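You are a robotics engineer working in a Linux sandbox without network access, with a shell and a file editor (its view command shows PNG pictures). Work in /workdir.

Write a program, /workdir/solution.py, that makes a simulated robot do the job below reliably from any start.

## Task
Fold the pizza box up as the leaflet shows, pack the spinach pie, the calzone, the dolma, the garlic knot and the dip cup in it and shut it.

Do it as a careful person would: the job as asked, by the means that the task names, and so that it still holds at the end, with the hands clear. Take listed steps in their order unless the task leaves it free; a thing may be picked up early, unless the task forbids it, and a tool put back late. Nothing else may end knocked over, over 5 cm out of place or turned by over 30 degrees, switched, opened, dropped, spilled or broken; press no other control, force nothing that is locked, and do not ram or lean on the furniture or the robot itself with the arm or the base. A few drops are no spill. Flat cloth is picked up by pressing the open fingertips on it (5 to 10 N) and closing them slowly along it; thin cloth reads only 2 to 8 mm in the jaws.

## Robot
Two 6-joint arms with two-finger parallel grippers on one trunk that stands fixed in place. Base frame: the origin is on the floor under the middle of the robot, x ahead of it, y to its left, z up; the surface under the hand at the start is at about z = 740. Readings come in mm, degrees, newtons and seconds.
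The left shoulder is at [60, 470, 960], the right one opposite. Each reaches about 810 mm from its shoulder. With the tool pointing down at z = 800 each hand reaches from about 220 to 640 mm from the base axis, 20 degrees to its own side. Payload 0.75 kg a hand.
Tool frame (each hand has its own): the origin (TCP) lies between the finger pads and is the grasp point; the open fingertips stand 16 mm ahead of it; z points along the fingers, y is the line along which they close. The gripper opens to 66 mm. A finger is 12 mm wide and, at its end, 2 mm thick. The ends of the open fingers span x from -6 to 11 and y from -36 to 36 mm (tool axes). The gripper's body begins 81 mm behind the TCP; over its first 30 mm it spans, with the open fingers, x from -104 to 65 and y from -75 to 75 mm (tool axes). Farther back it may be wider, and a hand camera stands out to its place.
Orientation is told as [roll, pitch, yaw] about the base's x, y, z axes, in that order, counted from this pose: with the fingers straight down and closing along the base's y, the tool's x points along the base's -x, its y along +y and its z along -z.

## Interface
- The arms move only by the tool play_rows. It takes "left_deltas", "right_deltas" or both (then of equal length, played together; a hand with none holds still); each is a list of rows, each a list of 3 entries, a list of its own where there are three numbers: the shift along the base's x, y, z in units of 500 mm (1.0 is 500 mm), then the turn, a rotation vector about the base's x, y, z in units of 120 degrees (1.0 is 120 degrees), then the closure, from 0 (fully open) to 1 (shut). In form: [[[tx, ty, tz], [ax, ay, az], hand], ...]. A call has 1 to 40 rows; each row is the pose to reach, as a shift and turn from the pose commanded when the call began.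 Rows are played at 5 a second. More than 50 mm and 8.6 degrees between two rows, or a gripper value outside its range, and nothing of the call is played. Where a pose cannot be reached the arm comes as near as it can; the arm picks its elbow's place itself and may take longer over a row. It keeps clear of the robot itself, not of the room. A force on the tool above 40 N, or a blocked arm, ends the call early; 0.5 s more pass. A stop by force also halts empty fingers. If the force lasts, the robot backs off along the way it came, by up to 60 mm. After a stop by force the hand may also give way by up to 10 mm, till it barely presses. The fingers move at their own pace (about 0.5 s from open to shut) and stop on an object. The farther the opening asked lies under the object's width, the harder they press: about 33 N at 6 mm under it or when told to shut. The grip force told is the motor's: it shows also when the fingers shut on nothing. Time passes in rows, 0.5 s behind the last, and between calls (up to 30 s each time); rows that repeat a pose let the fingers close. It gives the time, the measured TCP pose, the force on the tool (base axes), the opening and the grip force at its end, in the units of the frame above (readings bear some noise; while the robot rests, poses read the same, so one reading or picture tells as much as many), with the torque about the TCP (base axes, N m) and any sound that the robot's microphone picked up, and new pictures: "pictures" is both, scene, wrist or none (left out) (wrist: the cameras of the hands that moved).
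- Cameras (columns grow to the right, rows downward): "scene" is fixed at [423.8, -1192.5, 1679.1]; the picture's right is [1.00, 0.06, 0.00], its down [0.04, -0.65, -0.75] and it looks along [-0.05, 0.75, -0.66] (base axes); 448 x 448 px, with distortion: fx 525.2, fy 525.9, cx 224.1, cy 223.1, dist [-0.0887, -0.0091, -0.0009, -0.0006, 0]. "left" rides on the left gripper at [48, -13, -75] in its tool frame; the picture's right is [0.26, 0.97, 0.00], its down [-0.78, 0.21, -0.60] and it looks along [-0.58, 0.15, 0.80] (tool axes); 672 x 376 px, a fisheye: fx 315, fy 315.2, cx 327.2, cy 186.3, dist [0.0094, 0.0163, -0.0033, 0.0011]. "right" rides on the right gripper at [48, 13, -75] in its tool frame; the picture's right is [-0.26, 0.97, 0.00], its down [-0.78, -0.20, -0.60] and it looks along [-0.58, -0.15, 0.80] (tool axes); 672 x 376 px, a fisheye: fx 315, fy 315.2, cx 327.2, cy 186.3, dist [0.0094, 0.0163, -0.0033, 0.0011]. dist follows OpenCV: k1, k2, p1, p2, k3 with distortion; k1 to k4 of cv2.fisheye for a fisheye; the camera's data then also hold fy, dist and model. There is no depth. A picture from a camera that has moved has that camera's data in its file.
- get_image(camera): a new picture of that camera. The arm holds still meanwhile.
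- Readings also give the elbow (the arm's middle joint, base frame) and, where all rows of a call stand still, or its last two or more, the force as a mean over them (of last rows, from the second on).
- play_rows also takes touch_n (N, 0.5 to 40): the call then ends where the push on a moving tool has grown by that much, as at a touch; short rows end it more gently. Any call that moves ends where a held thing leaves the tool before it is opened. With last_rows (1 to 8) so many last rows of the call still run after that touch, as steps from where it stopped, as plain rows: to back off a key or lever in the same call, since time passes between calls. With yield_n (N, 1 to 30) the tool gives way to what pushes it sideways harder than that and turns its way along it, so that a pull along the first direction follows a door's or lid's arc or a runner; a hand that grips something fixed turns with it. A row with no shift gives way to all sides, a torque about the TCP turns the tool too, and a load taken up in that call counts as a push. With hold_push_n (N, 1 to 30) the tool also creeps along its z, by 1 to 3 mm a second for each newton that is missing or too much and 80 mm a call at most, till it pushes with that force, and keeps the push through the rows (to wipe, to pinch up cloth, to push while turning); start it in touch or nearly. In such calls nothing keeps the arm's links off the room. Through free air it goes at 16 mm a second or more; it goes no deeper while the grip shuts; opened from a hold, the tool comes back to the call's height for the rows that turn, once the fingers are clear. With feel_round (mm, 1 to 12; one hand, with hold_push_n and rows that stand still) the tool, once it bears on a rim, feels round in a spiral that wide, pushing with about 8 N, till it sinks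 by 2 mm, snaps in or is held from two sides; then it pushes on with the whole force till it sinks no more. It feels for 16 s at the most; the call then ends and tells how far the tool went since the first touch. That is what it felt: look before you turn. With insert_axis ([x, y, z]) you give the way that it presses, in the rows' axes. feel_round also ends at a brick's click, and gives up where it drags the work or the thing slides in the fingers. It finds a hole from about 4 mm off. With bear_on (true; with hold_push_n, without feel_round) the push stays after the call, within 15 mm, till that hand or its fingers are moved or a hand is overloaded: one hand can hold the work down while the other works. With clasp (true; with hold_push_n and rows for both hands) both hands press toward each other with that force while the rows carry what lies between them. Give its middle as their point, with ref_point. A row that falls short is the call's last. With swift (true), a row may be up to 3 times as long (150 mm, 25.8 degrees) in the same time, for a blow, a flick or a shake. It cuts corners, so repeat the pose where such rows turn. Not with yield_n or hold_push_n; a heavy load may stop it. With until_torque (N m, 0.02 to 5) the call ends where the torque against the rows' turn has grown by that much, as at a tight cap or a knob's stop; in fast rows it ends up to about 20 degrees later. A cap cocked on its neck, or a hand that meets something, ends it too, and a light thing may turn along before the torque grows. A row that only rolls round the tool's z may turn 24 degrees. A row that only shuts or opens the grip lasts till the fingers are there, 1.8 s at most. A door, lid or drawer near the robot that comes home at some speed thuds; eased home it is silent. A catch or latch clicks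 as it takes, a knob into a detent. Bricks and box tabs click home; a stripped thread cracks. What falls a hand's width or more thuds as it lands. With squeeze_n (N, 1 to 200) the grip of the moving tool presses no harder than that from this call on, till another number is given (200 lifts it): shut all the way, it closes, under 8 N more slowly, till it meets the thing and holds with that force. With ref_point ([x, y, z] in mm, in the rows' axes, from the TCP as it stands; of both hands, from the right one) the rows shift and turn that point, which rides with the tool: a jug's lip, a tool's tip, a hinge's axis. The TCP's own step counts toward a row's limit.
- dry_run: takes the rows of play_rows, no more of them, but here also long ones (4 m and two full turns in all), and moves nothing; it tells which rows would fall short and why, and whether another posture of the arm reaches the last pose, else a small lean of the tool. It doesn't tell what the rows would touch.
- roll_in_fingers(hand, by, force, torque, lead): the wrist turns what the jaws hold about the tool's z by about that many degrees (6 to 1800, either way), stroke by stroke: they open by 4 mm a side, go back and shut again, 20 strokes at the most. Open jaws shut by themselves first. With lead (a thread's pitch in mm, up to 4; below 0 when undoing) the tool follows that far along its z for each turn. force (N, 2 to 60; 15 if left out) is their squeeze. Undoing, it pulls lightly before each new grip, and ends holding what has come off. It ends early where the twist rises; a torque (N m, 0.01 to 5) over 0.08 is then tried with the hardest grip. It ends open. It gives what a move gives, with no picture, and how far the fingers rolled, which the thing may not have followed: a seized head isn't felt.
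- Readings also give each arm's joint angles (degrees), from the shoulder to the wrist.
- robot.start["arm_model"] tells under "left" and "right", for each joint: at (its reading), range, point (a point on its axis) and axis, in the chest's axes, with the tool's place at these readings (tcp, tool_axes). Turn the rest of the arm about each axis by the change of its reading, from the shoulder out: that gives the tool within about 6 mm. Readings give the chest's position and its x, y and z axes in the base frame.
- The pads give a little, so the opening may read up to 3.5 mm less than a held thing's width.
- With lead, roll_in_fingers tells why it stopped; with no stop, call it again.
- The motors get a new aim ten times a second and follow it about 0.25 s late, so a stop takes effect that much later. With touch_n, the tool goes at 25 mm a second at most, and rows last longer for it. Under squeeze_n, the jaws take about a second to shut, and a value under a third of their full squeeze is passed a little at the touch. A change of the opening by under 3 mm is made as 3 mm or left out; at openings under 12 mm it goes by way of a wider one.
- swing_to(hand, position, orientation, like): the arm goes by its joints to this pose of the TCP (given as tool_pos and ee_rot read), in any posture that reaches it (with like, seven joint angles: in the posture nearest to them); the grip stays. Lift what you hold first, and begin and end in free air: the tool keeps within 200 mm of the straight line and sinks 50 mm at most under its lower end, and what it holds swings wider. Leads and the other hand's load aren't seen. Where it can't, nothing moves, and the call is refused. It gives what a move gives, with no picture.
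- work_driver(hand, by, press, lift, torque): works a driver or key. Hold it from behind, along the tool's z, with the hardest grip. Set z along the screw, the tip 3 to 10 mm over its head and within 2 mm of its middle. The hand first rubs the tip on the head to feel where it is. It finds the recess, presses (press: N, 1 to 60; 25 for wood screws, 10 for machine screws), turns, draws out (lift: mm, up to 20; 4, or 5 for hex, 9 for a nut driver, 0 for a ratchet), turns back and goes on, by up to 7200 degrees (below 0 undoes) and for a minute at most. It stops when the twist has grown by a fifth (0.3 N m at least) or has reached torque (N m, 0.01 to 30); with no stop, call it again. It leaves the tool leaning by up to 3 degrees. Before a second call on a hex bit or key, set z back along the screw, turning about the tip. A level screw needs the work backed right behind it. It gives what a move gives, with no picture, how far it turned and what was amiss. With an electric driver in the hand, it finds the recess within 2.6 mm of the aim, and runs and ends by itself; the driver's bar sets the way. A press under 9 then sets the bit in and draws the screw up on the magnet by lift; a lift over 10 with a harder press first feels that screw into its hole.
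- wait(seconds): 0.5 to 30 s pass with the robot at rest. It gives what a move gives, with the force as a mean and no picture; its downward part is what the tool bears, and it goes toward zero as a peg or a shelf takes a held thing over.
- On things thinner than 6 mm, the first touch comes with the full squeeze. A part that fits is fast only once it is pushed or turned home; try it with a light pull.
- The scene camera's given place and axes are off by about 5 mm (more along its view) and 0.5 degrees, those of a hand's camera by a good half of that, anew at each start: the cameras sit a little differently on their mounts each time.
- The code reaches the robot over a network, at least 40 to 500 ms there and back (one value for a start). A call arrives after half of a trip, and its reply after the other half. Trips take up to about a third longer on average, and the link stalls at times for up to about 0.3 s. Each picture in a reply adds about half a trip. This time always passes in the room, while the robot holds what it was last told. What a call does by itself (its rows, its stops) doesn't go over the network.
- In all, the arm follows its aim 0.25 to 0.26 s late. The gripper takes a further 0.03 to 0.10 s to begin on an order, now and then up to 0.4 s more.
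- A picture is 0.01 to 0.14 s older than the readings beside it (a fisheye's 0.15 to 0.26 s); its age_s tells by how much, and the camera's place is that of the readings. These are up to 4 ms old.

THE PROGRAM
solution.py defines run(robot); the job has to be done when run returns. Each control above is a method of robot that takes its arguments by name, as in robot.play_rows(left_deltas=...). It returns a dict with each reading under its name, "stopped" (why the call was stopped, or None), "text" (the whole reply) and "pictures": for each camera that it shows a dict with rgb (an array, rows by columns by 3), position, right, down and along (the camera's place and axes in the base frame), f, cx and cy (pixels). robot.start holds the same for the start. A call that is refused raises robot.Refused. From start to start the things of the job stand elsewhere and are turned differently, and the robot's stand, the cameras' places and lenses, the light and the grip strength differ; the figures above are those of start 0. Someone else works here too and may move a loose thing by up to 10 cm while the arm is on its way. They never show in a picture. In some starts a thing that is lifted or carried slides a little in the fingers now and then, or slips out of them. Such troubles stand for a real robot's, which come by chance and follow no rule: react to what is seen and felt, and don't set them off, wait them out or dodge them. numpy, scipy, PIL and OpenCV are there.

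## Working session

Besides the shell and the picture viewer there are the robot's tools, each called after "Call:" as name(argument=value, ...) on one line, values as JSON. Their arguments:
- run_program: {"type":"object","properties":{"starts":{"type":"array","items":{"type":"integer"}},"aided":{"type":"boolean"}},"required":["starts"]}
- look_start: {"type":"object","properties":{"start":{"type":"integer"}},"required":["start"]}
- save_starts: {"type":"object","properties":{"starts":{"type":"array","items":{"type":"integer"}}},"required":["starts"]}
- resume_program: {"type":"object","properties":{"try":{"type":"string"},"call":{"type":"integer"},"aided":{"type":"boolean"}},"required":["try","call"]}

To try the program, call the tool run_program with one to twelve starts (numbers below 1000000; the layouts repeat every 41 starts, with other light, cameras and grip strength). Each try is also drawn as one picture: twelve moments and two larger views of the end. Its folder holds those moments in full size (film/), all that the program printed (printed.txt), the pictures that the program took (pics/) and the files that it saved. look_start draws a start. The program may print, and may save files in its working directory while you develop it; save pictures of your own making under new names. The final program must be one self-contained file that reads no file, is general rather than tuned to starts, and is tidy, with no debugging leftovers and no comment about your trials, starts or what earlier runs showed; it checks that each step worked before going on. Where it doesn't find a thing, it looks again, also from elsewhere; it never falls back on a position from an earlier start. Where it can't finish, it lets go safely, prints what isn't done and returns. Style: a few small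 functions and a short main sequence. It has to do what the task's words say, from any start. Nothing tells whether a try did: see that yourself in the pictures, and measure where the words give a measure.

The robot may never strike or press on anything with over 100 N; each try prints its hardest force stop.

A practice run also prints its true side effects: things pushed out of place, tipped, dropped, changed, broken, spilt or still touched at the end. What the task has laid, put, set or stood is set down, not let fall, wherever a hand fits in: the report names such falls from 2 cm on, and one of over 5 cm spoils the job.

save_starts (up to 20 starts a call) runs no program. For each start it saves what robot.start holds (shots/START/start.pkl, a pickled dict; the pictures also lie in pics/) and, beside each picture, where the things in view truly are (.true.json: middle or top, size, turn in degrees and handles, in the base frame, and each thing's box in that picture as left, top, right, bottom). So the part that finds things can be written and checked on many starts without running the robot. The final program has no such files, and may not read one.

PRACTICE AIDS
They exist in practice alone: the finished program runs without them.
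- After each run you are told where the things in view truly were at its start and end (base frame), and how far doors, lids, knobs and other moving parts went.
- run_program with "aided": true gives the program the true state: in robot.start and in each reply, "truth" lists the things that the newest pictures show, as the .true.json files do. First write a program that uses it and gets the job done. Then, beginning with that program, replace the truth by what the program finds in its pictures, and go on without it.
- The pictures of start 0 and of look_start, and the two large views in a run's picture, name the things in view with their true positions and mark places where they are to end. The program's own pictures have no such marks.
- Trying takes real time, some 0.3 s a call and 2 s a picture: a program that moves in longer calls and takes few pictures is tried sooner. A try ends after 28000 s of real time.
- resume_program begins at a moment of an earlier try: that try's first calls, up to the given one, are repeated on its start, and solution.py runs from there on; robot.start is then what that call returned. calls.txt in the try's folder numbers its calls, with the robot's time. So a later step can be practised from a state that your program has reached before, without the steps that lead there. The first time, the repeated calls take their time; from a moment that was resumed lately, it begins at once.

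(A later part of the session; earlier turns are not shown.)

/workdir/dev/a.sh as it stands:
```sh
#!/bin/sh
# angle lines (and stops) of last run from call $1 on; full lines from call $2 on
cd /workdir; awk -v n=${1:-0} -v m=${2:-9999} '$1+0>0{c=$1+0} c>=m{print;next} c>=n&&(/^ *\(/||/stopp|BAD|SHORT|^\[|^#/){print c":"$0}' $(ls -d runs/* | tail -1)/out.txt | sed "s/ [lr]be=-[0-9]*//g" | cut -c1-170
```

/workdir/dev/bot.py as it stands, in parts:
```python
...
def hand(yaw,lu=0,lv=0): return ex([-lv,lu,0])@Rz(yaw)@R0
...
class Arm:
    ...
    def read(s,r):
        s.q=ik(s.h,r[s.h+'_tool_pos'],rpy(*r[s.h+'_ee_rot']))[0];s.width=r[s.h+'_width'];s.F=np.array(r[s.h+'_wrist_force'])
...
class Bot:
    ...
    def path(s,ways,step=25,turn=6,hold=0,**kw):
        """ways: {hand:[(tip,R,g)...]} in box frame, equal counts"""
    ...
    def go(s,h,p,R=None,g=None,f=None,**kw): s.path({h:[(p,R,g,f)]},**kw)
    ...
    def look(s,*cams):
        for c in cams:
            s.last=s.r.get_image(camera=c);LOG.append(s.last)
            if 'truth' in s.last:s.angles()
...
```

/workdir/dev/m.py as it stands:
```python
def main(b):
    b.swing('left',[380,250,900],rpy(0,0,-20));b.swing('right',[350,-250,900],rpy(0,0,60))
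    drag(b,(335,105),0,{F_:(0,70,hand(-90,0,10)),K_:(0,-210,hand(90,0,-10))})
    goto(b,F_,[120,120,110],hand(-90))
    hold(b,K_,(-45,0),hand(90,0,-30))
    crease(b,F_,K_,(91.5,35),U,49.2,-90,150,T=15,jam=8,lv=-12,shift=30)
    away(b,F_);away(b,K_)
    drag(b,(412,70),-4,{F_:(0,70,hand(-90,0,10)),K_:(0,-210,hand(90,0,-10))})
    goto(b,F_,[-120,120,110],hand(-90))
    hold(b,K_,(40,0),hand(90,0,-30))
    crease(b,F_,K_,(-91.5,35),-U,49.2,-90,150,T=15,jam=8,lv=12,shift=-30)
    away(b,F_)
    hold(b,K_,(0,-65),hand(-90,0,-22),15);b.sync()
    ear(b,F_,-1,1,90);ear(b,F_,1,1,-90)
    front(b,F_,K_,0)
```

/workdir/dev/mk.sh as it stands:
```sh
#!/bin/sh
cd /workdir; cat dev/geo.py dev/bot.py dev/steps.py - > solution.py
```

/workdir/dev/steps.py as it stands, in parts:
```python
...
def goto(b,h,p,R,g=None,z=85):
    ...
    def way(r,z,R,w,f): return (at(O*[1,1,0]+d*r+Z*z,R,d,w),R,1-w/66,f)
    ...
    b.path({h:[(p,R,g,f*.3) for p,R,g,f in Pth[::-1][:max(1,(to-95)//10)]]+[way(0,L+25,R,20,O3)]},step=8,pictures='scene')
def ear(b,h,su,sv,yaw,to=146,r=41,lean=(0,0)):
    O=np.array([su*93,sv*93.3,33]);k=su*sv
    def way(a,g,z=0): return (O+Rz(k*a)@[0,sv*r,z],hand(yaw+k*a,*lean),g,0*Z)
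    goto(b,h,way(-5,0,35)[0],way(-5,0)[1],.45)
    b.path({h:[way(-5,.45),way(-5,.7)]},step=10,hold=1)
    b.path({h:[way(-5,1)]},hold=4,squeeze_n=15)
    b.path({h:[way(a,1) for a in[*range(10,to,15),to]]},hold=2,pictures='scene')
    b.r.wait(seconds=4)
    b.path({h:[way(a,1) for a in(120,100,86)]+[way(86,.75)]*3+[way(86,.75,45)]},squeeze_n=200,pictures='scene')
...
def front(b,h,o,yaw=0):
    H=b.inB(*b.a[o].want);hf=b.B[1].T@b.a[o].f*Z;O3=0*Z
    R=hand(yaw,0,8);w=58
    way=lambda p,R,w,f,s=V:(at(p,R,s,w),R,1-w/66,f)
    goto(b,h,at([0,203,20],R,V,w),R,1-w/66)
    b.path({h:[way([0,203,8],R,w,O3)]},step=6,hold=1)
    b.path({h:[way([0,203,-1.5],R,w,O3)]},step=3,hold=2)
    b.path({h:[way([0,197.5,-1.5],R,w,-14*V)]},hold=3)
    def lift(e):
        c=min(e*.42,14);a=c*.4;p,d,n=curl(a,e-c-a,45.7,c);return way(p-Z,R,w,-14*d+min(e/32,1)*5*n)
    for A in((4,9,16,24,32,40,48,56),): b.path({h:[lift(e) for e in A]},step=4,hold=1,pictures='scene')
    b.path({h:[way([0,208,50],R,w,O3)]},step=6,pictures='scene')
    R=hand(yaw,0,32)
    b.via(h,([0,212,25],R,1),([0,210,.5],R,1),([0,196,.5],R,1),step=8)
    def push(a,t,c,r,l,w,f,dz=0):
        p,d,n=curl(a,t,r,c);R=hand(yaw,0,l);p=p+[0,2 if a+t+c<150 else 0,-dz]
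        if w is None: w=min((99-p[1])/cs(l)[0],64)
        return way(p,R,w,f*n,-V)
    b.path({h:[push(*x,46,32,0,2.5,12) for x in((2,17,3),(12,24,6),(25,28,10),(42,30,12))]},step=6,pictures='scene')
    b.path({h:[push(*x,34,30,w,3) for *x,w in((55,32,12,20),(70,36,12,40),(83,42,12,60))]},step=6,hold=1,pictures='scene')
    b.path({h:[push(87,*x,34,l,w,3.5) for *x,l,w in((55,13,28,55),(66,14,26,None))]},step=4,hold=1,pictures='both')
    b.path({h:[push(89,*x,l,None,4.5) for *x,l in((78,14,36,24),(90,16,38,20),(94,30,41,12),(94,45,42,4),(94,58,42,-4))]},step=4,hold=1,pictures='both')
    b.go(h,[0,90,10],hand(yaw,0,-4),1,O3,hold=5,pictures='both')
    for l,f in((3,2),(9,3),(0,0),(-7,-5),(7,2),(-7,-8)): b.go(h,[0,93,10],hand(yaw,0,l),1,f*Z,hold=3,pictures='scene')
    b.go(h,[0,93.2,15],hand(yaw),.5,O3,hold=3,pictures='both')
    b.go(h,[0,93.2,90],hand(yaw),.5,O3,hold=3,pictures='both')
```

View /workdir/start0/pics/000_scene.png

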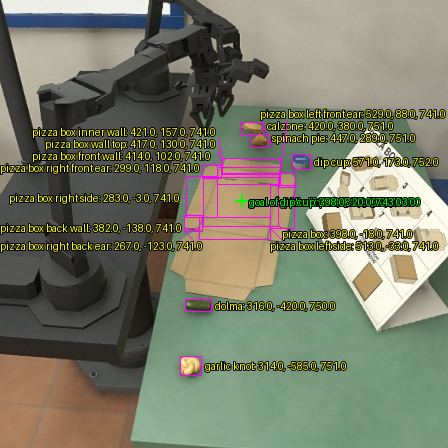

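```bash
cd /workdir; for r in 034 035 036 037; do echo == $r; tail -32 runs/${r}_start0/out.txt | sed "s/ [lr]be=-[0-9]*//g" | cut -c1-170; done; tail -5 runs/037_start0/calls.txt
```

```text
== 034
60 l [ -0 174 3.] e [-0.2 0.7 2.1] F [-2 1 10.] w 57.5 
61 l [ -0 169 3.] e [ 0.5 -0.7 2.5] F [-6 17 6.] w 59.8 
62 l [ 0 148 51.] e [-0.8 -6 0.4] F [4 7 2.] w 58.4 
  (409, 79, 741, 177, 0) iw=15 lfe=71 rfe=70 rs=86 wt=47
63 l [ -0 179 54.] e [-1 0.4 -1.9] F [ 5 -2 -3.] w 57.7 
  (409, 79, 741, 177, 0) iw=-1 lfe=71 rfe=70 rs=86 wt=20
64 l [ -0 196 0.] e [4.5 3.1 5 ] F [-3 3 13.] w 0.0 
65 l [ 0 143 74.] e [-0.8 2.1 -1.8] F [-1 4 -4.] w 0.0 
  (409, 79, 741, 177, 0) fw=30 iw=10 lfe=73 rfe=72 rs=82 wt=46
66 l [ 0 103 65.] e [-0.5 -1.7 0.7] F [-3 3 5.] w 59.8 
  (409, 79, 741, 177, 0) fw=76 iw=11 lfe=86 rfe=86 rs=78 wt=51
67 l [-0 96 62.] e [-0.4 -1.6 0.6] F [-4 2 4.] w 62.8 
  (409, 79, 741, 177, 0) fw=83 iw=10 lfe=91 rfe=91 rs=78 wt=50
68 l [ 0 171 61.] e [-1 -0.1 0.9] F [ 1 -1 0.] w 44.9 
  (410, 79, 741, 177, 0) fw=46 iw=2 lfe=76 rfe=76 rs=78 wt=27
69 l [ 0 103 65.] e [-2.3 -2.4 -1.5] F [-4 4 4.] w 59.8 
  (410, 79, 741, 177, 0) fw=87 iw=6 lfe=92 rfe=92 rs=78 wt=41
70 l [ 0 80 53.] e [-1.9 1.8 -0.4] F [-7 6 8.] w 42.8 
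  (410, 79, 741, 177, 0) fw=92 iw=19 lfe=102 rfe=102 rs=82 wt=54
71 l [ 0 78 36.] e [1.2 3.1 4.2] F [-8 8 18.] w 46.0 
  (410, 79, 741, 177, 0) fw=91 iw=66 lfe=98 rfe=98 rs=82 wt=36
72 l [-0 82 24.] e [ 1.1 3.4 -1.7] F [-4 1 6.] w 35.9 
  (410, 79, 741, 177, 0) fw=89 iw=88 ls=86 rfe=90 rs=86 wt=56
73 l [ 1 87 20.] e [0 0 0.] F [ 2 -2 2.] w 21.4 stopped in row 4 (left hand): the held thing left the tool; the commanded pose is now the measured one
  (410, 80, 741, 177, 0) fw=89 iw=102 ls=87 rfe=90 rs=87 wt=57
74 l [ 0 93 15.] e [ 2.5 -2.1 6.4] F [-4 2 -0.] w 8.1 
  (411, 79, 742, 177, 1) bw=1 fw=90 iw=119 ls=88 rfe=90 rs=88 wt=60
[]
75 l [ 0 93 15.] e [ 2.6 -4.3 7.3] F [-3 1 2.] w 33.1 
  (411, 83, 741, 177, 0) fw=88 iw=101 ls=88 rfe=89 rs=88 wt=48
76 l [ 0 93 90.] e [ 3.7 -3.2 7.7] F [ 0 -0 -4.] w 32.7 
  (412, 87, 741, 177, 0) fw=51 iw=64 lfe=85 rfe=86 rs=88 wt=33
== 035
57 l [52 96 78.] e [-0.9 -1.1 -0.5] F [ 1 -2 -4.] w 16.8 
  (409, 79, 741, 177, 0) lfe=86 ls=88 rs=87
58 l [ 0 174 24.] e [-1.1 0.6 -1.6] F [ 1 -1 2.] w 58.2 
59 l [ 0 174 12.] e [-0.3 0.4 -1.8] F [ 0 -1 2.] w 58.2 
60 l [ 0 174 3.] e [-0.1 -0.5 2.2] F [-2 1 9.] w 58.2 
61 l [ -0 169 3.] e [ 0.6 -0.8 2.6] F [-6 17 7.] w 60.3 
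62 l [ -0 148 51.] e [-0.9 -6.7 0.9] F [4 6 2.] w 59.1 
  (409, 78, 741, 176, 0) iw=15 lfe=86 rfe=85 rs=87 wt=48
63 l [ -0 179 54.] e [-0.3 -0.1 -2.1] F [ 5 -2 -3.] w 58.2 
  (409, 78, 741, 177, 0) iw=-1 lfe=86 rfe=85 rs=87 wt=20
64 l [ -0 196 0.] e [3.5 3.2 4.9] F [-3 3 12.] w 0.0 
65 l [ -0 143 74.] e [-0.6 1 -1.3] F [-2 4 -3.] w 0.0 
  (410, 78, 741, 177, 0) fw=31 iw=10 lfe=86 rfe=85 rs=87 wt=46
66 l [ 0 103 65.] e [-0.5 -2.5 0.4] F [-3 2 5.] w 59.8 
  (410, 78, 741, 177, 0) fw=78 iw=10 lfe=88 rfe=88 rs=86 wt=50
67 l [-0 80 53.] e [-0.2 0.2 0.2] F [-3 3 7.] w 43.7 
  (410, 78, 741, 177, 0) fw=87 iw=12 lfe=89 rfe=90 rs=86 wt=66
68 l [-0 83 40.] e [-0.1 1.2 -2.1] F [-5 2 7.] w 34.5 
  (410, 78, 741, 177, 0) fw=87 iw=12 ls=90 rfe=90 rs=90 wt=96
69 l [ 1 86 32.] e [0 0 0.] F [ 2 -1 4.] w 26.9 stopped in row 4 (left hand): the held thing left the tool; the commanded pose is now the measured one
  (410, 78, 741, 177, 0) fw=88 iw=36 ls=90 rfe=90 rs=90 wt=97
70 l [ 5 94 32.] e [0 0 0.] F [-0 -1 3.] w 19.6 stopped in row 4 (left hand): the held thing left the tool; the commanded pose is now the measured one
  (415, 85, 741, 177, 0) fw=88 iw=51 ls=90 rfe=90 rs=90 wt=97
71 l [ 0 93 16.] e [ 7.1 1.7 15.7] F [-9 9 23.] w 15.6 
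  (416, 83, 741, 177, 0) fw=89 iw=63 ls=90 rfe=90 rs=90 wt=97
72 l [ 0 93 10.] e [ 8.9 -0.2 21.5] F [-9 9 34.] w 15.4 
  (417, 82, 741, 176, 0) fw=89 iw=63 ls=90 rfe=90 rs=90 wt=96
[]
73 l [ 0 93 15.] e [ 3.6 -3.8 7.9] F [ 2 -2 -3.] w 33.1 
  (417, 86, 742, 176, 0) fw=88 iw=51 ls=90 rfe=90 rs=90 wt=91
74 l [ 0 93 90.] e [ 5.9 -3.7 6.6] F [-0 -1 -4.] w 32.9 
  (418, 86, 742, 176, 0) fw=51 iw=34 lfe=86 rfe=86 rs=89 wt=56
== 036
53 l [ 97 134 68.] e [-2.7 0.6 0 ] F [ 1 -0 2.] w 36.3 
54 l [ 97 134 33.] e [-2.1 1.3 -3 ] F [-2 1 2.] w 20.2 
55 l [ 97 134 33.] e [-1.6 1.6 -3 ] F [ 1 -0 3.] w 2.1 
56 l [70 59 33.] e [-1.4 -1 -2.3] F [-8 5 0.] w 2.3 
  (408, 81, 741, 177, 0) lfe=146 ls=88 rfe=85 rs=86
57 l [52 96 78.] e [-1.8 -1.8 -0.5] F [ 1 -2 -3.] w 16.8 
  (408, 81, 741, 177, 0) lfe=85 ls=88 rfe=85 rs=86
58 l [ -0 174 24.] e [-1.4 1.3 -1.7] F [ 1 -0 0.] w 57.7 
59 l [ -0 174 12.] e [-1.5 1.5 -2.9] F [-1 -0 2.] w 57.7 
60 l [ -0 174 3.] e [-1.2 0.2 2.2] F [-6 2 9.] w 57.7 
61 l [ 0 169 3.] e [ 0.6 -1.1 2.4] F [-3 14 10.] w 59.8 
62 l [ -0 148 51.] e [-1.4 -7.6 1.1] F [2 6 2.] w 58.4 
  (409, 80, 741, 177, 0) iw=16 lfe=85 rfe=85 rs=86 wt=48
63 l [ -0 179 54.] e [-0.7 0.8 -1.9] F [ 6 -3 -3.] w 57.7 
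  (409, 80, 741, 177, 0) iw=1 lfe=85 rfe=85 rs=86 wt=20
64 l [ 0 196 0.] e [3.9 3.6 4.8] F [-4 3 14.] w 0.0 
65 l [ -0 143 74.] e [-0.7 1.7 -1.8] F [ 1 3 -4.] w 0.0 
  (409, 81, 741, 177, 0) fw=30 iw=11 lfe=85 rfe=85 rs=86 wt=44
66 l [ 0 103 65.] e [-0.3 -1.8 0.9] F [-3 3 5.] w 59.8 
  (409, 81, 741, 177, 0) fw=76 iw=13 lfe=88 rfe=88 rs=86 wt=50
67 l [-0 80 53.] e [-0.2 0.2 -0.3] F [-3 3 5.] w 43.7 
  (409, 81, 741, 177, 0) fw=86 iw=14 lfe=89 rfe=90 rs=86 wt=66
68 l [-0 82 22.] e [ 1.3 3.6 -0.9] F [-4 2 7.] w 35.2 
  (409, 81, 741, 177, 0) fw=89 iw=45 ls=90 rfe=90 rs=90 wt=98
69 l [-0 88 17.] e [ 1 -1.8 2.6] F [-3 1 6.] w 23.0 
  (409, 81, 741, 177, 0) fw=89 iw=59 ls=90 rfe=90 rs=90 wt=97
70 l [ 0 93 15.] e [ 1 -6.6 4.5] F [-2 2 4.] w 19.8 
  (409, 81, 741, 177, 0) fw=89 iw=64 ls=90 rfe=90 rs=90 wt=96
71 l [ 0 93 15.] e [ 0.1 -4.8 3 ] F [-3 2 3.] w 32.9 
  (409, 81, 741, 177, 0) fw=89 iw=58 ls=90 rfe=90 rs=90 wt=96
72 l [ 0 93 90.] e [-2.1 -1.1 -1 ] F [ 0 -1 -3.] w 32.7 
  (409, 81, 741, 177, 0) fw=51 iw=33 lfe=86 rfe=86 rs=88 wt=56
== 037
61 l [ -0 169 3.] e [ 0.6 -1.3 2.3] F [-4 15 2.] w 59.8 
62 l [ 0 148 51.] e [-1.2 -6.9 0.6] F [3 7 2.] w 58.9 
  (409, 79, 741, 177, 0) iw=16 lfe=86 rfe=85 rs=87 wt=47
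63 l [ -0 179 54.] e [-0.5 0.4 -1.4] F [ 4 -2 -3.] w 58.2 
  (409, 79, 741, 177, 0) iw=1 lfe=86 rfe=85 rs=87 wt=20
64 l [ -0 196 0.] e [ 0.7 -0.9 3 ] F [-3 1 6.] w 0.0 
65 l [ 0 143 74.] e [-0.4 1.8 -1.3] F [-0 3 -4.] w 0.0 
  (409, 79, 741, 177, 0) fw=30 iw=12 lfe=86 rfe=85 rs=87 wt=45
66 l [ 0 103 65.] e [-0.6 -2.3 1.5] F [-4 2 4.] w 59.8 
  (409, 79, 741, 177, 0) fw=76 iw=13 lfe=88 rfe=88 rs=86 wt=50
67 l [ 0 80 53.] e [-0.3 -3.9 6.5] F [-8 5 17.] w 42.6 
  (409, 79, 741, 177, 0) fw=90 iw=10 lfe=91 rfe=93 rs=86 wt=56
68 l [ 2 73 61.] e [0 0 0.] F [ 2 -0 2.] w 48.5 stopped in row 6 (left hand): the force on the tool passed its limit at 40 N (the readings are from after the stop); the c
  (410, 79, 741, 177, 0) fw=90 iw=10 lfe=90 rfe=93 rs=86 wt=57
69 l [-0 90 10.] e [ 1.9 -6.6 9.5] F [-4 1 4.] w 0.0 
  (411, 97, 741, 177, 0) fw=88 iw=51 ls=90 rfe=90 rs=90 wt=97
70 l [-0 93 10.] e [ 3.6 -5 10.3] F [ 4 -5 -1.] w 0.0 
  (414, 113, 741, 177, 0) fw=88 iw=42 ls=90 rfe=90 rs=90 wt=92
71 l [-0 93 10.] e [ 3.2 -6.4 11.8] F [ 4 -4 -2.] w 0.0 
  (415, 115, 741, 177, 0) fw=87 iw=42 ls=90 rfe=89 rs=90 wt=88
72 l [-0 93 10.] e [ 2.6 -4.1 9.2] F [-3 1 4.] w 0.0 
  (415, 119, 741, 177, 0) fw=86 iw=44 ls=90 rfe=89 rs=90 wt=84
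73 l [-0 93 10.] e [-0.5 -3.1 3.7] F [-3 2 2.] w 0.0 
  (414, 122, 741, 177, 0) fw=85 iw=45 ls=90 rfe=89 rs=90 wt=82
74 l [-0 93 10.] e [ 4.1 -2.9 7.8] F [ 5 -2 -3.] w 0.0 
  (415, 126, 741, 177, 0) fw=49 iw=25 lfe=86 ls=88 rfe=85 rs=88 wt=52
75 l [-0 93 10.] e [-1.4 1.6 -2.5] F [-4 3 2.] w 0.0 
  (415, 126, 741, 177, 0) fw=49 iw=25 lfe=86 ls=88 rfe=85 rs=88 wt=52
76 l [ 0 93 15.] e [ 2.4 -2.4 5.4] F [ 5 -5 -3.] w 32.9 
  (415, 126, 741, 177, 0) fw=49 iw=25 lfe=86 ls=88 rfe=85 rs=88 wt=52
77 l [ 0 93 90.] e [ 4.2 -4.1 5.7] F [ 1 -1 -4.] w 32.9 
  (415, 126, 741, 177, 0) fw=49 iw=25 lfe=86 rfe=85 wt=52
77 271.6 s play_rows
78 273.8 s play_rows
79 276.1 s play_rows
80 278.3 s play_rows
81 280.6 s play_rows
```

```bash
cd /workdir; ls runs/036_start0/pics | tail -30; cat dev/mont.py; cat runs/036_start0/calls.txt | tail -50 | cut -c1-150
```

```text
081_scene.json
081_scene.png
083_scene.json
083_scene.png
084_scene.json
084_scene.png
085_left.json
085_left.png
085_scene.json
085_scene.png
086_left.json
086_left.png
086_scene.json
086_scene.png
087_left.json
087_left.png
087_scene.json
087_scene.png
088_left.json
088_left.png
088_scene.json
088_scene.png
089_left.json
089_left.png
089_scene.json
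089_scene.png
090_left.json
090_left.png
090_scene.json
090_scene.png
import sys,glob
from PIL import Image,ImageDraw
# usage: mont.py cols scale files...
cols=int(sys.argv[1]);sc=float(sys.argv[2]);fs=sys.argv[3:]
ims=[]
for f in fs:
    m=Image.open(f).convert('RGB')
    if m.size==(672,376): m=m.rotate(180)
    m=m.resize((int(m.width*sc),int(m.height*sc)),Image.BICUBIC)
    ImageDraw.Draw(m).text((3,3),f.split('/')[-1][:-4],fill=(255,255,0))
    ims.append(m)
w=max(m.width for m in ims);h=max(m.height for m in ims)
W=Image.new('RGB',(w*cols,h*((len(ims)+cols-1)//cols)))
for i,m in enumerate(ims): W.paste(m,(w*(i%cols),h*(i//cols)))
W.save('/workdir/dev/v.png')
27 96.1 s play_rows
28 98.5 s play_rows
29 101.3 s play_rows
30 102.9 s play_rows
31 105.5 s play_rows
32 109.0 s play_rows
33 112.4 s play_rows
34 114.2 s play_rows
35 115.6 s play_rows
36 117.6 s play_rows
37 120.0 s play_rows
38 123.7 s play_rows
39 125.6 s play_rows
40 128.4 s play_rows
41 136.7 s play_rows
42 152.6 s wait
43 152.9 s get_image
44 156.7 s play_rows
45 162.4 s play_rows
46 171.3 s play_rows
47 173.3 s play_rows
48 176.1 s play_rows
49 176.4 s get_image
50 181.4 s play_rows
51 184.0 s play_rows
52 186.4 s play_rows
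53 193.8 s play_rows
54 198.8 s wait
55 203.2 s play_rows
56 208.4 s play_rows
57 211.0 s play_rows
58 213.6 s play_rows
59 221.0 s play_rows
60 225.9 s wait
61 230.4 s play_rows
62 232.9 s play_rows
63 234.3 s play_rows
64 236.3 s play_rows
65 238.8 s play_rows
66 243.4 s play_rows
67 245.5 s play_rows
68 248.9 s play_rows
69 253.3 s play_rows
70 256.1 s play_rows
71 258.9 s play_rows
72 262.2 s play_rows
73 264.1 s play_rows
74 266.4 s play_rows
75 268.5 s play_rows
76 270.8 s play_rows
```

```bash
cd /workdir; python - <<'E'
s=open('dev/steps.py').read()
i=s.index("    b.path({h:[push(87,*x,34,l,w,3.5)")
s=s[:i]+'''    b.path({h:[push(87,*x,34,l,w,3.5) for *x,l,w in((55,13,28,55),(66,14,26,None))]},step=4,hold=1,pictures='scene')
    b.path({h:[push(88,*x,l,None,4.5) for *x,l in((78,14,36,24),(90,16,38,20),(94,30,41,12),(94,45,42,2))]},step=4,hold=1,pictures='scene')
    R=hand(yaw,0,-10)
    b.path({h:[way([0,58,12],R,46,O3,-V),way([0,62,6],R,44,O3,-V)]},step=4,hold=1,pictures='both')
    for v in(72,80,88.3): b.path({h:[way([0,v,6],R,(98-v-8)+8 if v<88 else 0,2*V,-V) if v<88 else ([0,97,8],R,1,O3)]},step=4,hold=4,pictures='scene')
    b.look('left')
    for l,f in((0,0),(6,-5),(0,-15),(0,-30)): b.go(h,[0,94,7],hand(yaw,0,l),1,f*Z,hold=3,pictures='scene')
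    b.go(h,[0,94,7],hand(yaw),1,-30*Z,hold=6,pictures='scene',squeeze_n=12)
    b.go(h,[0,93.2,10],hand(yaw),.5,O3,hold=3,pictures='both',squeeze_n=200)
    b.go(h,[0,93.2,90],hand(yaw),.5,O3,hold=3,pictures='both')
'''
open('dev/steps.py','w').write(s)
m=open('dev/m.py').read().replace("150,T=15,jam=8","160,T=30,jam=10")
open('dev/m.py','w').write(m)
E
dev/mk.sh < dev/m.py; python dev/mock.py
```

```text
call 11 {'low body right': 14}
call 15 {'low body right': 14, 'hands': 4}
call 16 {'hands': 2}
call 17 {'hands': 4, 'low body right': 14}
call 19 {'hands': 7, 'low body left': 60}
call 22 {'hands': 12}
call 24 {'low body right': 18}
call 33 {'low body right': 10}
call 37 {'low body right': 9}
call 39 {'low body right': 9}
call 46 {'low body right': 15}
call 48 {'low body right': 40}
call 67 {'low body left': 43}
call 68 {'low body left': 57}
[] 83 calls 246 s
```

Call:
run_program(starts=[0], aided=true)

```text
start 0: the program ran to its end; ended at 317 s after 84 calls; force stops 2, the hardest at 51 N; side effects: side box is still touched; picture: runs/038_start0/film.png
truly, at the start (base frame, mm): pizza box middle [398.0, -18.0, 741.0], turned 173.0 degrees; spinach pie middle [447.0, 289.0, 751.0], turned -113.0 degrees; pizza box inside top [398.0, -20.0, 743.0], turned 173.0 degrees; calzone middle [420.0, 380.0, 751.0], turned -29.0 degrees; dolma middle [316.0, -420.0, 750.0], turned 179.0 degrees; garlic knot middle [314.0, -585.0, 751.0], turned -111.0 degrees; dip cup middle [571.0, 173.0, 752.0], turned -172.0 degrees; pizza box right front ear middle [299.0, 118.0, 741.0], turned to -0.0 degrees (shut 90.0, open 0.0); pizza box front wall middle [414.0, 102.0, 741.0], turned to -0.0 degrees (shut 90.0, open 0.0); pizza box wall top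 middle [417.0, 130.0, 741.0], turned to -0.0 degrees (shut 90.0, open 0.0); pizza box inner wall middle [421.0, 157.0, 741.0], turned to 0.0 degrees (shut 90.0, open 0.0); pizza box right side middle [283.0, -3.0, 741.0], turned to 0.0 degrees (shut 90.0, open 0.0); pizza box left front ear middle [529.0, 88.0, 741.0], turned to -0.0 degrees (shut 90.0, open 0.0); pizza box left side middle [513.0, -33.0, 741.0], turned to 0.0 degrees (shut 90.0, open 0.0); pizza box right back ear middle [267.0, -123.0, 741.0], turned to 0.0 degrees (shut 90.0, open 0.0); pizza box back wall middle [382.0, -138.0, 741.0], turned to -0.0 degrees (shut 90.0, open 0.0)
truly, at the end (base frame, mm): pizza box middle [404.0, 43.0, 741.0], turned 178.0 degrees; spinach pie middle [445.0, 308.0, 751.0], turned -136.0 degrees; pizza box inside top [404.0, 41.0, 743.0], turned 178.0 degrees; calzone middle [420.0, 380.0, 751.0], turned -29.0 degrees; dolma middle [316.0, -420.0, 750.0], turned 179.0 degrees; garlic knot middle [314.0, -585.0, 751.0], turned -111.0 degrees; dip cup middle [571.0, 173.0, 752.0], turned -172.0 degrees; pizza box back wall middle [400.0, -78.0, 741.0], turned to 0.0 degrees (shut 90.0, open 0.0); pizza box right side middle [310.0, 46.0, 766.0], turned to 82.6 degrees (shut 90.0, open 0.0); pizza box left side middle [498.0, 40.0, 766.0], turned to 84.5 degrees (shut 90.0, open 0.0); pizza box front wall middle [408.0, 164.0, 742.0], turned to 0.0 degrees (shut 90.0, open 0.0); pizza box wall top middle [409.0, 192.0, 742.0], turned to -0.0 degrees (shut 90.0, open 0.0); pizza box inner wall middle [410.0, 219.0, 742.0], turned to 0.6 degrees (shut 90.0, open 0.0); pizza box right back ear middle [288.0, -67.0, 763.0], turned to -41.1 degrees (shut 90.0, open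 0.0); pizza box left front ear middle [521.0, 154.0, 764.0], turned to -42.1 degrees (shut 90.0, open 0.0); pizza box left back ear middle [514.0, -74.0, 764.0], turned to -44.9 degrees (shut 90.0, open 0.0)
truly, parts that move: pizza box right front ear turns from 90 (shut) to 0 (open) degrees: -0 at the start, -72.2 to -0 on the way, -32.9 at the end; pizza box front wall turns from 90 (shut) to 0 (open) degrees: -0 at the start, -0.1 to 1 on the way, 0 at the end; pizza box wall top turns from 90 (shut) to 0 (open) degrees: -0 at the start, -0 to 0.9 on the way, -0 at the end; pizza box inner wall turns from 90 (shut) to 0 (open) degrees: 0 at the start, 0 to 0.7 on the way, 0.6 at the end; pizza box right side turns from 90 (shut) to 0 (open) degrees: 0 at the start, 0 to 158.8 on the way, 82.6 at the end; pizza box left front ear turns from 90 (shut) to 0 (open) degrees: -0 at the start, -78.9 to -0 on the way, -42.1 at the end; pizza box left side turns from 90 (shut) to 0 (open) degrees: 0 at the start, 0 to 161 on the way, 84.5 at the end; pizza box right back ear turns from 90 (shut) to 0 (open) degrees: 0 at the start, -41.1 to 0.1 on the way, -41.1 at the end
```

```bash
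cd /workdir; dev/a.sh 15 64
```

```text
16:  (355, 95, 741, 178, 0) ls=32
17:  (355, 95, 741, 178, 0) ls=12
19:  (354, 95, 741, 179, 0) lfe=-28 ls=148
19:  (354, 95, 741, 179, 0) lfe=-79 ls=161
21:  (354, 95, 741, 179, 0) lfe=-45 ls=96
29:  (403, 78, 742, 178, 0) lfe=-45 ls=96
37:  (407, 78, 741, 177, 0) lfe=-45 ls=85 rs=29
38:  (407, 78, 741, 177, 0) lfe=-45 ls=85 rs=9
40:  (408, 78, 741, 177, 0) lfe=-45 ls=85 rfe=-26 rs=147
40:  (409, 78, 741, 177, 0) lfe=-45 ls=85 rfe=-72 rs=159
42:  (409, 78, 741, 177, 0) lfe=-45 ls=85 rfe=-41 rs=95
46:  (409, 78, 741, 177, 0) ls=84 rs=95
49:49 l [-99 138 43.] e [0 0 0.] F [-0 1 -0.] w 33.8 stopped in row 5 (left hand): the force on the tool passed its limit at 51 N (the readings are from after the stop); 
51:  (409, 79, 741, 177, 0) ls=84 rfe=-33 rs=82
52:  (409, 79, 741, 177, 0) ls=84 rfe=-33 rs=82
56:  (409, 79, 741, 177, 0) lfe=-45 ls=84 rs=82
57:  (409, 79, 741, 177, 0) lfe=-45 ls=84 rs=82
62:  (404, 45, 741, 178, 0) fw=1 iw=1 lfe=-42 ls=84 rfe=-33 rs=82 wt=1
63:  (404, 45, 741, 178, 0) fw=1 iw=1 lfe=-42 ls=84 rs=82 wt=1
64 l [ 0 196 0.] e [ 0.2 -2.9 5.3] F [-3 1 3.] w 0.0 
65 l [ 0 143 74.] e [-1.2 -7.1 4.5] F [ 1 1 -3.] w 0.0 
  (404, 45, 741, 178, 0) fw=1 iw=1 lfe=-42 ls=84 rs=82 wt=1
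66 l [ -0 103 65.] e [-2 -5.6 2.6] F [-4 3 2.] w 60.0 
  (404, 45, 741, 178, 0) fw=1 iw=1 lfe=-42 ls=84 rfe=-33 rs=82 wt=1
67 l [-0 80 53.] e [ 0 -1.9 0.9] F [-4 3 1.] w 43.0 
  (404, 45, 741, 178, 0) fw=1 iw=1 lfe=-42 ls=84 rfe=-33 rs=82 wt=1
68 l [ 0 80 20.] e [3.7 8.8 0.4] F [-5 4 2.] w 37.0 
  (404, 45, 741, 178, 0) fw=1 iw=1 lfe=-42 ls=84 rfe=-33 rs=82 wt=1
69 l [ 0 84 10.] e [ 0.3 -2.7 4.4] F [ 1 -1 1.] w 43.0 
  (404, 45, 741, 178, 0) fw=1 iw=1 lfe=-42 ls=84 rfe=-33 rs=82 wt=1
70 l [ 0 85 8.] e [3.1 1.9 3.5] F [0 1 2.] w 26.0 
  (404, 45, 741, 178, 0) fw=1 iw=1 lfe=-42 ls=84 rfe=-33 rs=82 wt=1
71 l [-0 89 8.] e [1.6 0.9 2.7] F [ 5 -6 -4.] w 17.9 
  (404, 45, 741, 178, 0) fw=1 iw=1 lfe=-42 ls=84 rfe=-33 rs=82 wt=1
72 l [ 0 97 8.] e [ 0.4 -4.1 2.6] F [ 5 -5 -3.] w 0.0 
  (404, 45, 741, 178, 0) fw=1 iw=1 lfe=-42 ls=84 rfe=-33 rs=82 wt=1
  (404, 45, 741, 178, 0) fw=1 iw=1 lfe=-42 ls=84 rfe=-33 rs=82 wt=1
74 l [ 0 94 7.] e [ 0.9 -2.7 3.3] F [ 6 -5 -4.] w 0.0 
  (404, 45, 741, 178, 0) fw=1 iw=1 lfe=-42 ls=84 rfe=-33 rs=82 wt=1
75 l [ 0 94 7.] e [-1.8 -0.5 -1.7] F [ 5 -4 -3.] w 0.0 
  (404, 45, 741, 178, 0) fw=1 iw=1 lfe=-42 ls=84 rfe=-33 rs=82 wt=1
76 l [ 0 94 7.] e [-2.7 1.5 -3.7] F [-3 3 9.] w 0.0 
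  (404, 45, 741, 178, 0) iw=1 lfe=-42 ls=84 rfe=-33 rs=83 wt=1
77 l [ 0 94 7.] e [-2.6 1.5 -3.9] F [ 1 -1 24.] w 0.0 
  (404, 45, 741, 178, 0) iw=1 lfe=-42 ls=84 rfe=-33 rs=83 wt=1
78 l [ 0 94 7.] e [-2.6 1.5 -3.9] F [ 1 -0 25.] w 0.0 
  (404, 45, 741, 178, 0) iw=1 lfe=-42 ls=84 rfe=-33 rs=83 wt=1
79 l [-2 97 4.] e [0 0 0.] F [ 1 -1 0.] w 17.2 stopped in row 2 (left hand): the force on the tool passed its limit at 40 N (the readings are from after the stop); the co
  (404, 43, 741, 178, 0) iw=1 lfe=-42 ls=84 rfe=-33 rs=83
80 l [-0 93 90.] e [ 4 -5.2 6.7] F [ 1 -0 -3.] w 33.1 
  (404, 43, 741, 178, 0) iw=1 lfe=-42 ls=84 rs=83
```

```bash
cd /workdir; python - <<'E'
s=open('dev/steps.py').read()
s=s.replace("""    goto(b,h,way(-5,0,35)[0],way(-5,0)[1],.45)
    b.path({h:[way(-5,.45),way(-5,.7)]},step=10,hold=1)
    b.path({h:[way(-5,1)]},hold=4,squeeze_n=15)
""","""    goto(b,h,way(-18,0,35)[0],way(-18,0)[1],.2)
    b.path({h:[way(-18,.2),way(-15,.5),way(-10,.75)]},step=10,hold=1)
    b.path({h:[way(-5,1)]},hold=4,squeeze_n=15)
""").replace("to=146,r=41","to=146,r=39")
open('dev/steps.py','w').write(s)
m=open('dev/m.py').read().replace("160,T=30,jam=10","154,T=15,jam=9").replace("(40,0)","(22,0)").replace("(-45,0)","(-30,0)")
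open('dev/m.py','w').write(m)
E
dev/mk.sh < dev/m.py; python dev/mock.py
```

```text
call 11 {'low body right': 14}
call 15 {'low body right': 14, 'hands': 2}
call 16 {'hands': 0}
call 17 {'hands': 2, 'low body right': 14}
call 19 {'hands': 2}
call 22 {'hands': 2}
call 24 {'low body right': 18}
call 33 {'low body right': 11}
call 37 {'low body right': 9}
call 39 {'low body right': 10}
call 46 {'low body right': 16}
call 48 {'low body right': 40}
call 67 {'low body left': 43}
call 68 {'low body left': 57}
[] 83 calls 216 s
```

Call:
run_program(starts=[0], aided=true)

```text
start 0: the program ran to its end; ended at 286 s after 84 calls; force stops 1, the hardest at 46 N; side effects: side box is still touched; side box front is still touched; side box inner is still touched; picture: runs/039_start0/film.png
truly, at the start (base frame, mm): pizza box middle [398.0, -18.0, 741.0], turned 173.0 degrees; spinach pie middle [447.0, 289.0, 751.0], turned -113.0 degrees; pizza box inside top [398.0, -20.0, 743.0], turned 173.0 degrees; calzone middle [420.0, 380.0, 751.0], turned -29.0 degrees; dolma middle [316.0, -420.0, 750.0], turned 179.0 degrees; garlic knot middle [314.0, -585.0, 751.0], turned -111.0 degrees; dip cup middle [571.0, 173.0, 752.0], turned -172.0 degrees; pizza box right front ear middle [299.0, 118.0, 741.0], turned to -0.0 degrees (shut 90.0, open 0.0); pizza box front wall middle [414.0, 102.0, 741.0], turned to -0.0 degrees (shut 90.0, open 0.0); pizza box wall top middle [417.0, 130.0, 741.0], turned to -0.0 degrees (shut 90.0, open 0.0); pizza box inner wall middle [421.0, 157.0, 741.0], turned to 0.0 degrees (shut 90.0, open 0.0); pizza box right side middle [283.0, -3.0, 741.0], turned to 0.0 degrees (shut 90.0, open 0.0); pizza box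 left front ear middle [529.0, 88.0, 741.0], turned to -0.0 degrees (shut 90.0, open 0.0); pizza box left side middle [513.0, -33.0, 741.0], turned to 0.0 degrees (shut 90.0, open 0.0); pizza box right back ear middle [267.0, -123.0, 741.0], turned to 0.0 degrees (shut 90.0, open 0.0); pizza box back wall middle [382.0, -138.0, 741.0], turned to -0.0 degrees (shut 90.0, open 0.0)
truly, at the end (base frame, mm): pizza box middle [408.0, 96.0, 783.0], turned 177.0 degrees; spinach pie middle [447.0, 310.0, 751.0], turned -135.0 degrees; pizza box inside top [408.0, 94.0, 784.0], turned 177.0 degrees; calzone middle [420.0, 380.0, 751.0], turned -29.0 degrees; dolma middle [316.0, -420.0, 750.0], turned 179.0 degrees; garlic knot middle [314.0, -585.0, 751.0], turned -111.0 degrees; dip cup middle [571.0, 173.0, 752.0], turned -172.0 degrees; pizza box inner wall middle [412.0, 160.0, 850.0], turned to 111.6 degrees (shut 90.0, open 0.0); pizza box wall top middle [413.0, 177.0, 865.0], turned to 17.8 degrees (shut 90.0, open 0.0); pizza box back wall middle [401.0, -19.0, 748.0], turned to 9.7 degrees (shut 90.0, open 0.0); pizza box right back ear middle [296.0, -16.0, 768.0], turned to -28.4 degrees (shut 90.0, open 0.0); pizza box right side middle [316.0, 94.0, 806.0], turned to 90.1 degrees (shut 90.0, open 0.0); pizza box left back ear middle [511.0, -25.0, 770.0], turned to -43.4 degrees (shut 90.0, open 0.0); pizza box left side middle [499.0, 83.0, 806.0], turned to 90.1 degrees (shut 90.0, open 0.0); pizza box lid middle [394.0, -135.0, 743.0], turned to 8.2 degrees (shut 90.0, open 0.0); pizza box right lid wing middle [288.0, -132.0, 743.0], turned to 0.3 degrees (shut 90.0, open 0.0)
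truly, parts that move: pizza box right front ear turns from 90 (shut) to 0 (open) degrees: -0 at the start, -54.8 to 145.5 on the way, 89.1 at the end; pizza box front wall turns from 90 (shut) to 0 (open) degrees: -0 at the start, -0.1 to 90.5 on the way, 81.4 at the end; pizza box wall top turns from 90 (shut) to 0 (open) degrees: -0 at the start, -0 to 97.3 on the way, 17.8 at the end; pizza box inner wall turns from 90 (shut) to 0 (open) degrees: 0 at the start, 0 to 136.9 on the way, 111.6 at the end; pizza box right side turns from 90 (shut) to 0 (open) degrees: 0 at the start, 0 to 153.5 on the way, 90.1 at the end; pizza box left front ear turns from 90 (shut) to 0 (open) degrees: -0 at the start, -76.5 to 146.8 on the way, 89.7 at the end; pizza box left side turns from 90 (shut) to 0 (open) degrees: 0 at the start, 0 to 160.2 on the way, 90.1 at the end; pizza box right back ear turns from 90 (shut) to 0 (open) degrees: 0 at the start, -54.8 to 0.1 on the way, -28.4 at the end
```

```bash
cd /workdir; dev/a.sh 19 67
```

```text
19:  (354, 95, 741, 179, 0) lfe=-20 ls=144
19:  (354, 95, 741, 179, 0) lfe=-76 ls=160
21:  (354, 95, 741, 179, 0) lfe=-44 ls=96
29:  (403, 77, 742, 178, 0) lfe=-44 llw=1 ls=95
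37:  (407, 77, 741, 177, 0) lfe=-44 ls=95 rs=28
38:  (407, 77, 741, 177, 0) lfe=-44 ls=95 rs=9
40:  (408, 77, 741, 177, 0) ls=95 rfe=-20 rs=145
40:  (408, 77, 741, 177, 0) ls=95 rfe=-55 rs=154
42:  (408, 77, 741, 177, 0) lfe=-44 ls=95 rfe=-29 rs=92
46:  (409, 78, 741, 177, 0) ls=95 rs=92
51:  (409, 79, 741, 177, 0) ls=95 rfe=145 rs=84
52:  (408, 80, 741, 177, 0) ls=95 rfe=85 rs=87
56:  (409, 80, 741, 177, 0) lfe=146 ls=89 rfe=85 rs=87
57:  (410, 80, 741, 177, 0) lfe=86 ls=89 rs=87
62:  (410, 80, 741, 177, 0) iw=17 lfe=86 rfe=85 rs=87 wt=48
63:  (410, 80, 741, 177, 0) iw=3 lfe=86 rfe=85 rs=87 wt=21
65:  (410, 80, 741, 177, 0) fw=31 iw=12 lfe=86 rfe=85 rs=87 wt=43
66:  (410, 80, 741, 177, 0) fw=74 iw=14 lfe=88 rfe=88 rs=87 wt=52
67 l [ 0 80 53.] e [-1 -2.2 5.7] F [-7 6 16.] w 42.8 
  (410, 80, 741, 177, 0) fw=90 iw=12 lfe=90 rfe=92 rs=87 wt=55
68 l [-0 80 20.] e [ 1 4.7 -1.5] F [-4 2 5.] w 37.5 
  (410, 80, 741, 177, 0) fw=88 iw=48 lfe=90 rfe=90 rs=90 wt=97
69 l [-0 84 10.] e [-2.5 -2.6 -0.6] F [-0 -1 3.] w 44.4 
  (410, 80, 741, 177, 0) fw=87 iw=42 ls=90 rfe=89 rs=90 wt=90
70 l [-0 85 8.] e [-2.5 0.7 -2.1] F [-1 -0 4.] w 30.6 
  (410, 80, 741, 177, 0) fw=90 iw=131 ls=90 rfe=90 rs=90 wt=12
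71 l [-0 89 8.] e [-2.6 -2.2 -1.3] F [ 6 -8 -4.] w 29.7 
  (410, 80, 741, 177, 0) fw=89 iw=136 ls=90 rfe=90 rs=90 wt=8
72 l [ 0 97 8.] e [ -3.8 -10.1 -1.9] F [ 6 -11 -5.] w 29.2 
  (409, 81, 742, 177, 0) fw=89 iw=137 ls=90 rfe=90 rs=90 wt=7
  (409, 81, 742, 177, 0) fw=89 iw=137 ls=90 rfe=90 rs=90 wt=7
74 l [ 0 94 7.] e [-6 -8.8 -3.8] F [ 7 -11 -9.] w 28.5 
  (408, 82, 741, 177, 0) fw=88 iw=132 ls=90 rfe=90 rs=90 wt=12
75 l [ 0 94 7.] e [-7.4 -8.9 -4.8] F [ 10 -13 -6.] w 30.1 
  (406, 83, 742, 177, 0) fw=88 iw=130 ls=90 rfe=90 rs=90 wt=13
76 l [ 0 94 7.] e [-8.5 -7.7 -4.1] F [-6 1 16.] w 29.7 
  (405, 84, 741, 177, 0) fw=90 iw=113 ls=90 rfe=90 rs=90 wt=34
77 l [ 0 94 7.] e [-8.3 -7.7 -4.2] F [-0 -3 34.] w 29.7 
  (405, 84, 741, 177, 0) fw=90 iw=113 ls=90 rfe=90 rs=90 wt=35
78 l [ 0 94 7.] e [-8.4 -7.4 -4.2] F [-4 -0 29.] w 29.9 
  (405, 84, 741, 177, 0) fw=89 iw=109 ls=90 rfe=90 rs=90 wt=39
79 l [-8 90 3.] e [0 0 0.] F [-2 -0 0.] w 38.2 stopped in row 2 (left hand): the force on the tool passed its limit at 46 N (the readings are from after the stop); the co
  (405, 84, 741, 177, 0) fw=86 iw=107 ls=90 rfe=89 rs=90 wt=38
80 l [-0 93 90.] e [ -6.2 -5.2 -14.4] F [ 4 -7 -15.] w 41.2 
  (408, 96, 783, 177, 19) bw=10 fw=81 iw=111 ls=90 rfe=89 rs=90 wt=18
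```

```bash
cd /workdir; python - <<'E'
s=open('dev/steps.py').read()
i=s.index("    b.path({h:[push(88,*x,l,None,4.5)")
s=s[:i]+'''    b.path({h:[push(88,*x,l,None,4.5) for *x,l in((78,14,36,24),(90,16,38,20),(94,30,41,12),(94,45,42,6),(95,62,43,4))]},step=4,hold=1,pictures='scene')
    R=hand(yaw,0,4)
    b.path({h:[way([0,72,4],R,27,-7*Z,-V)]},step=3,hold=3,pictures='both')
    R=hand(yaw,0,-6)
    b.path({h:[way([0,72,5],R,28,O3,-V)]},step=3,hold=3,pictures='scene')
    for v in(78,84): b.path({h:[way([0,v,5],R,102-v,2*V,-V)]},step=4,hold=3,pictures='scene')
    b.go(h,[0,96,6],R,1,O3,hold=4,pictures='both')
    for l,f in((0,0),(6,-5),(0,-15)): b.go(h,[0,94,6],hand(yaw,0,l),1,f*Z,hold=3,pictures='scene')
    b.go(h,[0,94,6],hand(yaw),1,10*V-20*Z,hold=6,pictures='scene',squeeze_n=10)
    b.go(h,[0,94,6],hand(yaw),1,O3,hold=1,pictures='scene')
    b.go(h,[0,93.2,10],hand(yaw),.5,O3,hold=3,pictures='both',squeeze_n=200)
    b.go(h,[0,93.2,90],hand(yaw),.5,O3,hold=3,pictures='both')
'''
open('dev/steps.py','w').write(s)
m=open('dev/m.py').read().replace("154,T=15,jam=9","151,T=15,jam=8")
open('dev/m.py','w').write(m)
E
dev/mk.sh < dev/m.py; python dev/mock.py | tail -1
```

```text
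[] 83 calls 216 s
```

Call:
run_program(starts=[0], aided=true)

```text
start 0: the program ran to its end; ended at 291 s after 85 calls; force stops 0; side effects: none; picture: runs/040_start0/film.png
truly, at the start (base frame, mm): pizza box middle [398.0, -18.0, 741.0], turned 173.0 degrees; spinach pie middle [447.0, 289.0, 751.0], turned -113.0 degrees; pizza box inside top [398.0, -20.0, 743.0], turned 173.0 degrees; calzone middle [420.0, 380.0, 751.0], turned -29.0 degrees; dolma middle [316.0, -420.0, 750.0], turned 179.0 degrees; garlic knot middle [314.0, -585.0, 751.0], turned -111.0 degrees; dip cup middle [571.0, 173.0, 752.0], turned -172.0 degrees; pizza box right front ear middle [299.0, 118.0, 741.0], turned to -0.0 degrees (shut 90.0, open 0.0); pizza box front wall middle [414.0, 102.0, 741.0], turned to -0.0 degrees (shut 90.0, open 0.0); pizza box wall top middle [417.0, 130.0, 741.0], turned to -0.0 degrees (shut 90.0, open 0.0); pizza box inner wall middle [421.0, 157.0, 741.0], turned to 0.0 degrees (shut 90.0, open 0.0); pizza box right side middle [283.0, -3.0, 741.0], turned to 0.0 degrees (shut 90.0, open 0.0); pizza box left front ear middle [529.0, 88.0, 741.0], turned to -0.0 degrees (shut 90.0, open 0.0); pizza box left side middle [513.0, -33.0, 741.0], turned to 0.0 degrees (shut 90.0, open 0.0); pizza box right back ear middle [267.0, -123.0, 741.0], turned to 0.0 degrees (shut 90.0, open 0.0); pizza box back wall middle [382.0, -138.0, 741.0], turned to -0.0 degrees (shut 90.0, open 0.0)
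truly, at the end (base frame, mm): pizza box middle [414.0, 83.0, 742.0], turned 177.0 degrees; spinach pie middle [448.0, 310.0, 751.0], turned -135.0 degrees; pizza box inside top [414.0, 81.0, 743.0], turned 177.0 degrees; calzone middle [420.0, 380.0, 751.0], turned -29.0 degrees; dolma middle [316.0, -420.0, 750.0], turned 179.0 degrees; garlic knot middle [314.0, -585.0, 751.0], turned -111.0 degrees; dip cup middle [571.0, 173.0, 752.0], turned -172.0 degrees; pizza box back wall middle [408.0, -38.0, 742.0], turned to -0.1 degrees (shut 90.0, open 0.0); pizza box wall top middle [419.0, 176.0, 791.0], turned to 79.8 degrees (shut 90.0, open 0.0); pizza box inner wall middle [419.0, 172.0, 768.0], turned to 99.2 degrees (shut 90.0, open 0.0); pizza box front wall middle [419.0, 179.0, 766.0], turned to 89.5 degrees (shut 90.0, open 0.0); pizza box right back ear middle [293.0, -32.0, 744.0], turned to 1.3 degrees (shut 90.0, open 0.0); pizza box left back ear middle [512.0, -40.0, 766.0], turned to -25.9 degrees (shut 90.0, open 0.0); pizza box left side middle [506.0, 78.0, 766.0], turned to 90.1 degrees (shut 90.0, open 0.0); pizza box right side middle [298.0, 88.0, 744.0], turned to 5.3 degrees (shut 90.0, open 0.0); pizza box lid middle [403.0, -154.0, 741.0], turned to 0.0 degrees (shut 90.0, open 0.0)
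truly, parts that move: pizza box right front ear turns from 90 (shut) to 0 (open) degrees: -0 at the start, -0 to -0 on the way, 0 at the end; pizza box front wall turns from 90 (shut) to 0 (open) degrees: -0 at the start, -0 to 90.1 on the way, 89.5 at the end; pizza box wall top turns from 90 (shut) to 0 (open) degrees: -0 at the start, -0 to 97.7 on the way, 79.8 at the end; pizza box inner wall turns from 90 (shut) to 0 (open) degrees: 0 at the start, 0 to 113.4 on the way, 99.2 at the end; pizza box right side turns from 90 (shut) to 0 (open) degrees: 0 at the start, 0 to 5.3 on the way, 5.3 at the end; pizza box left front ear turns from 90 (shut) to 0 (open) degrees: -0 at the start, -51.6 to 146.2 on the way, 89.5 at the end; pizza box left side turns from 90 (shut) to 0 (open) degrees: 0 at the start, 0 to 152.7 on the way, 90.1 at the end; pizza box right back ear turns from 90 (shut) to 0 (open) degrees: 0 at the start, 0 to 1.5 on the way, 1.3 at the end
```

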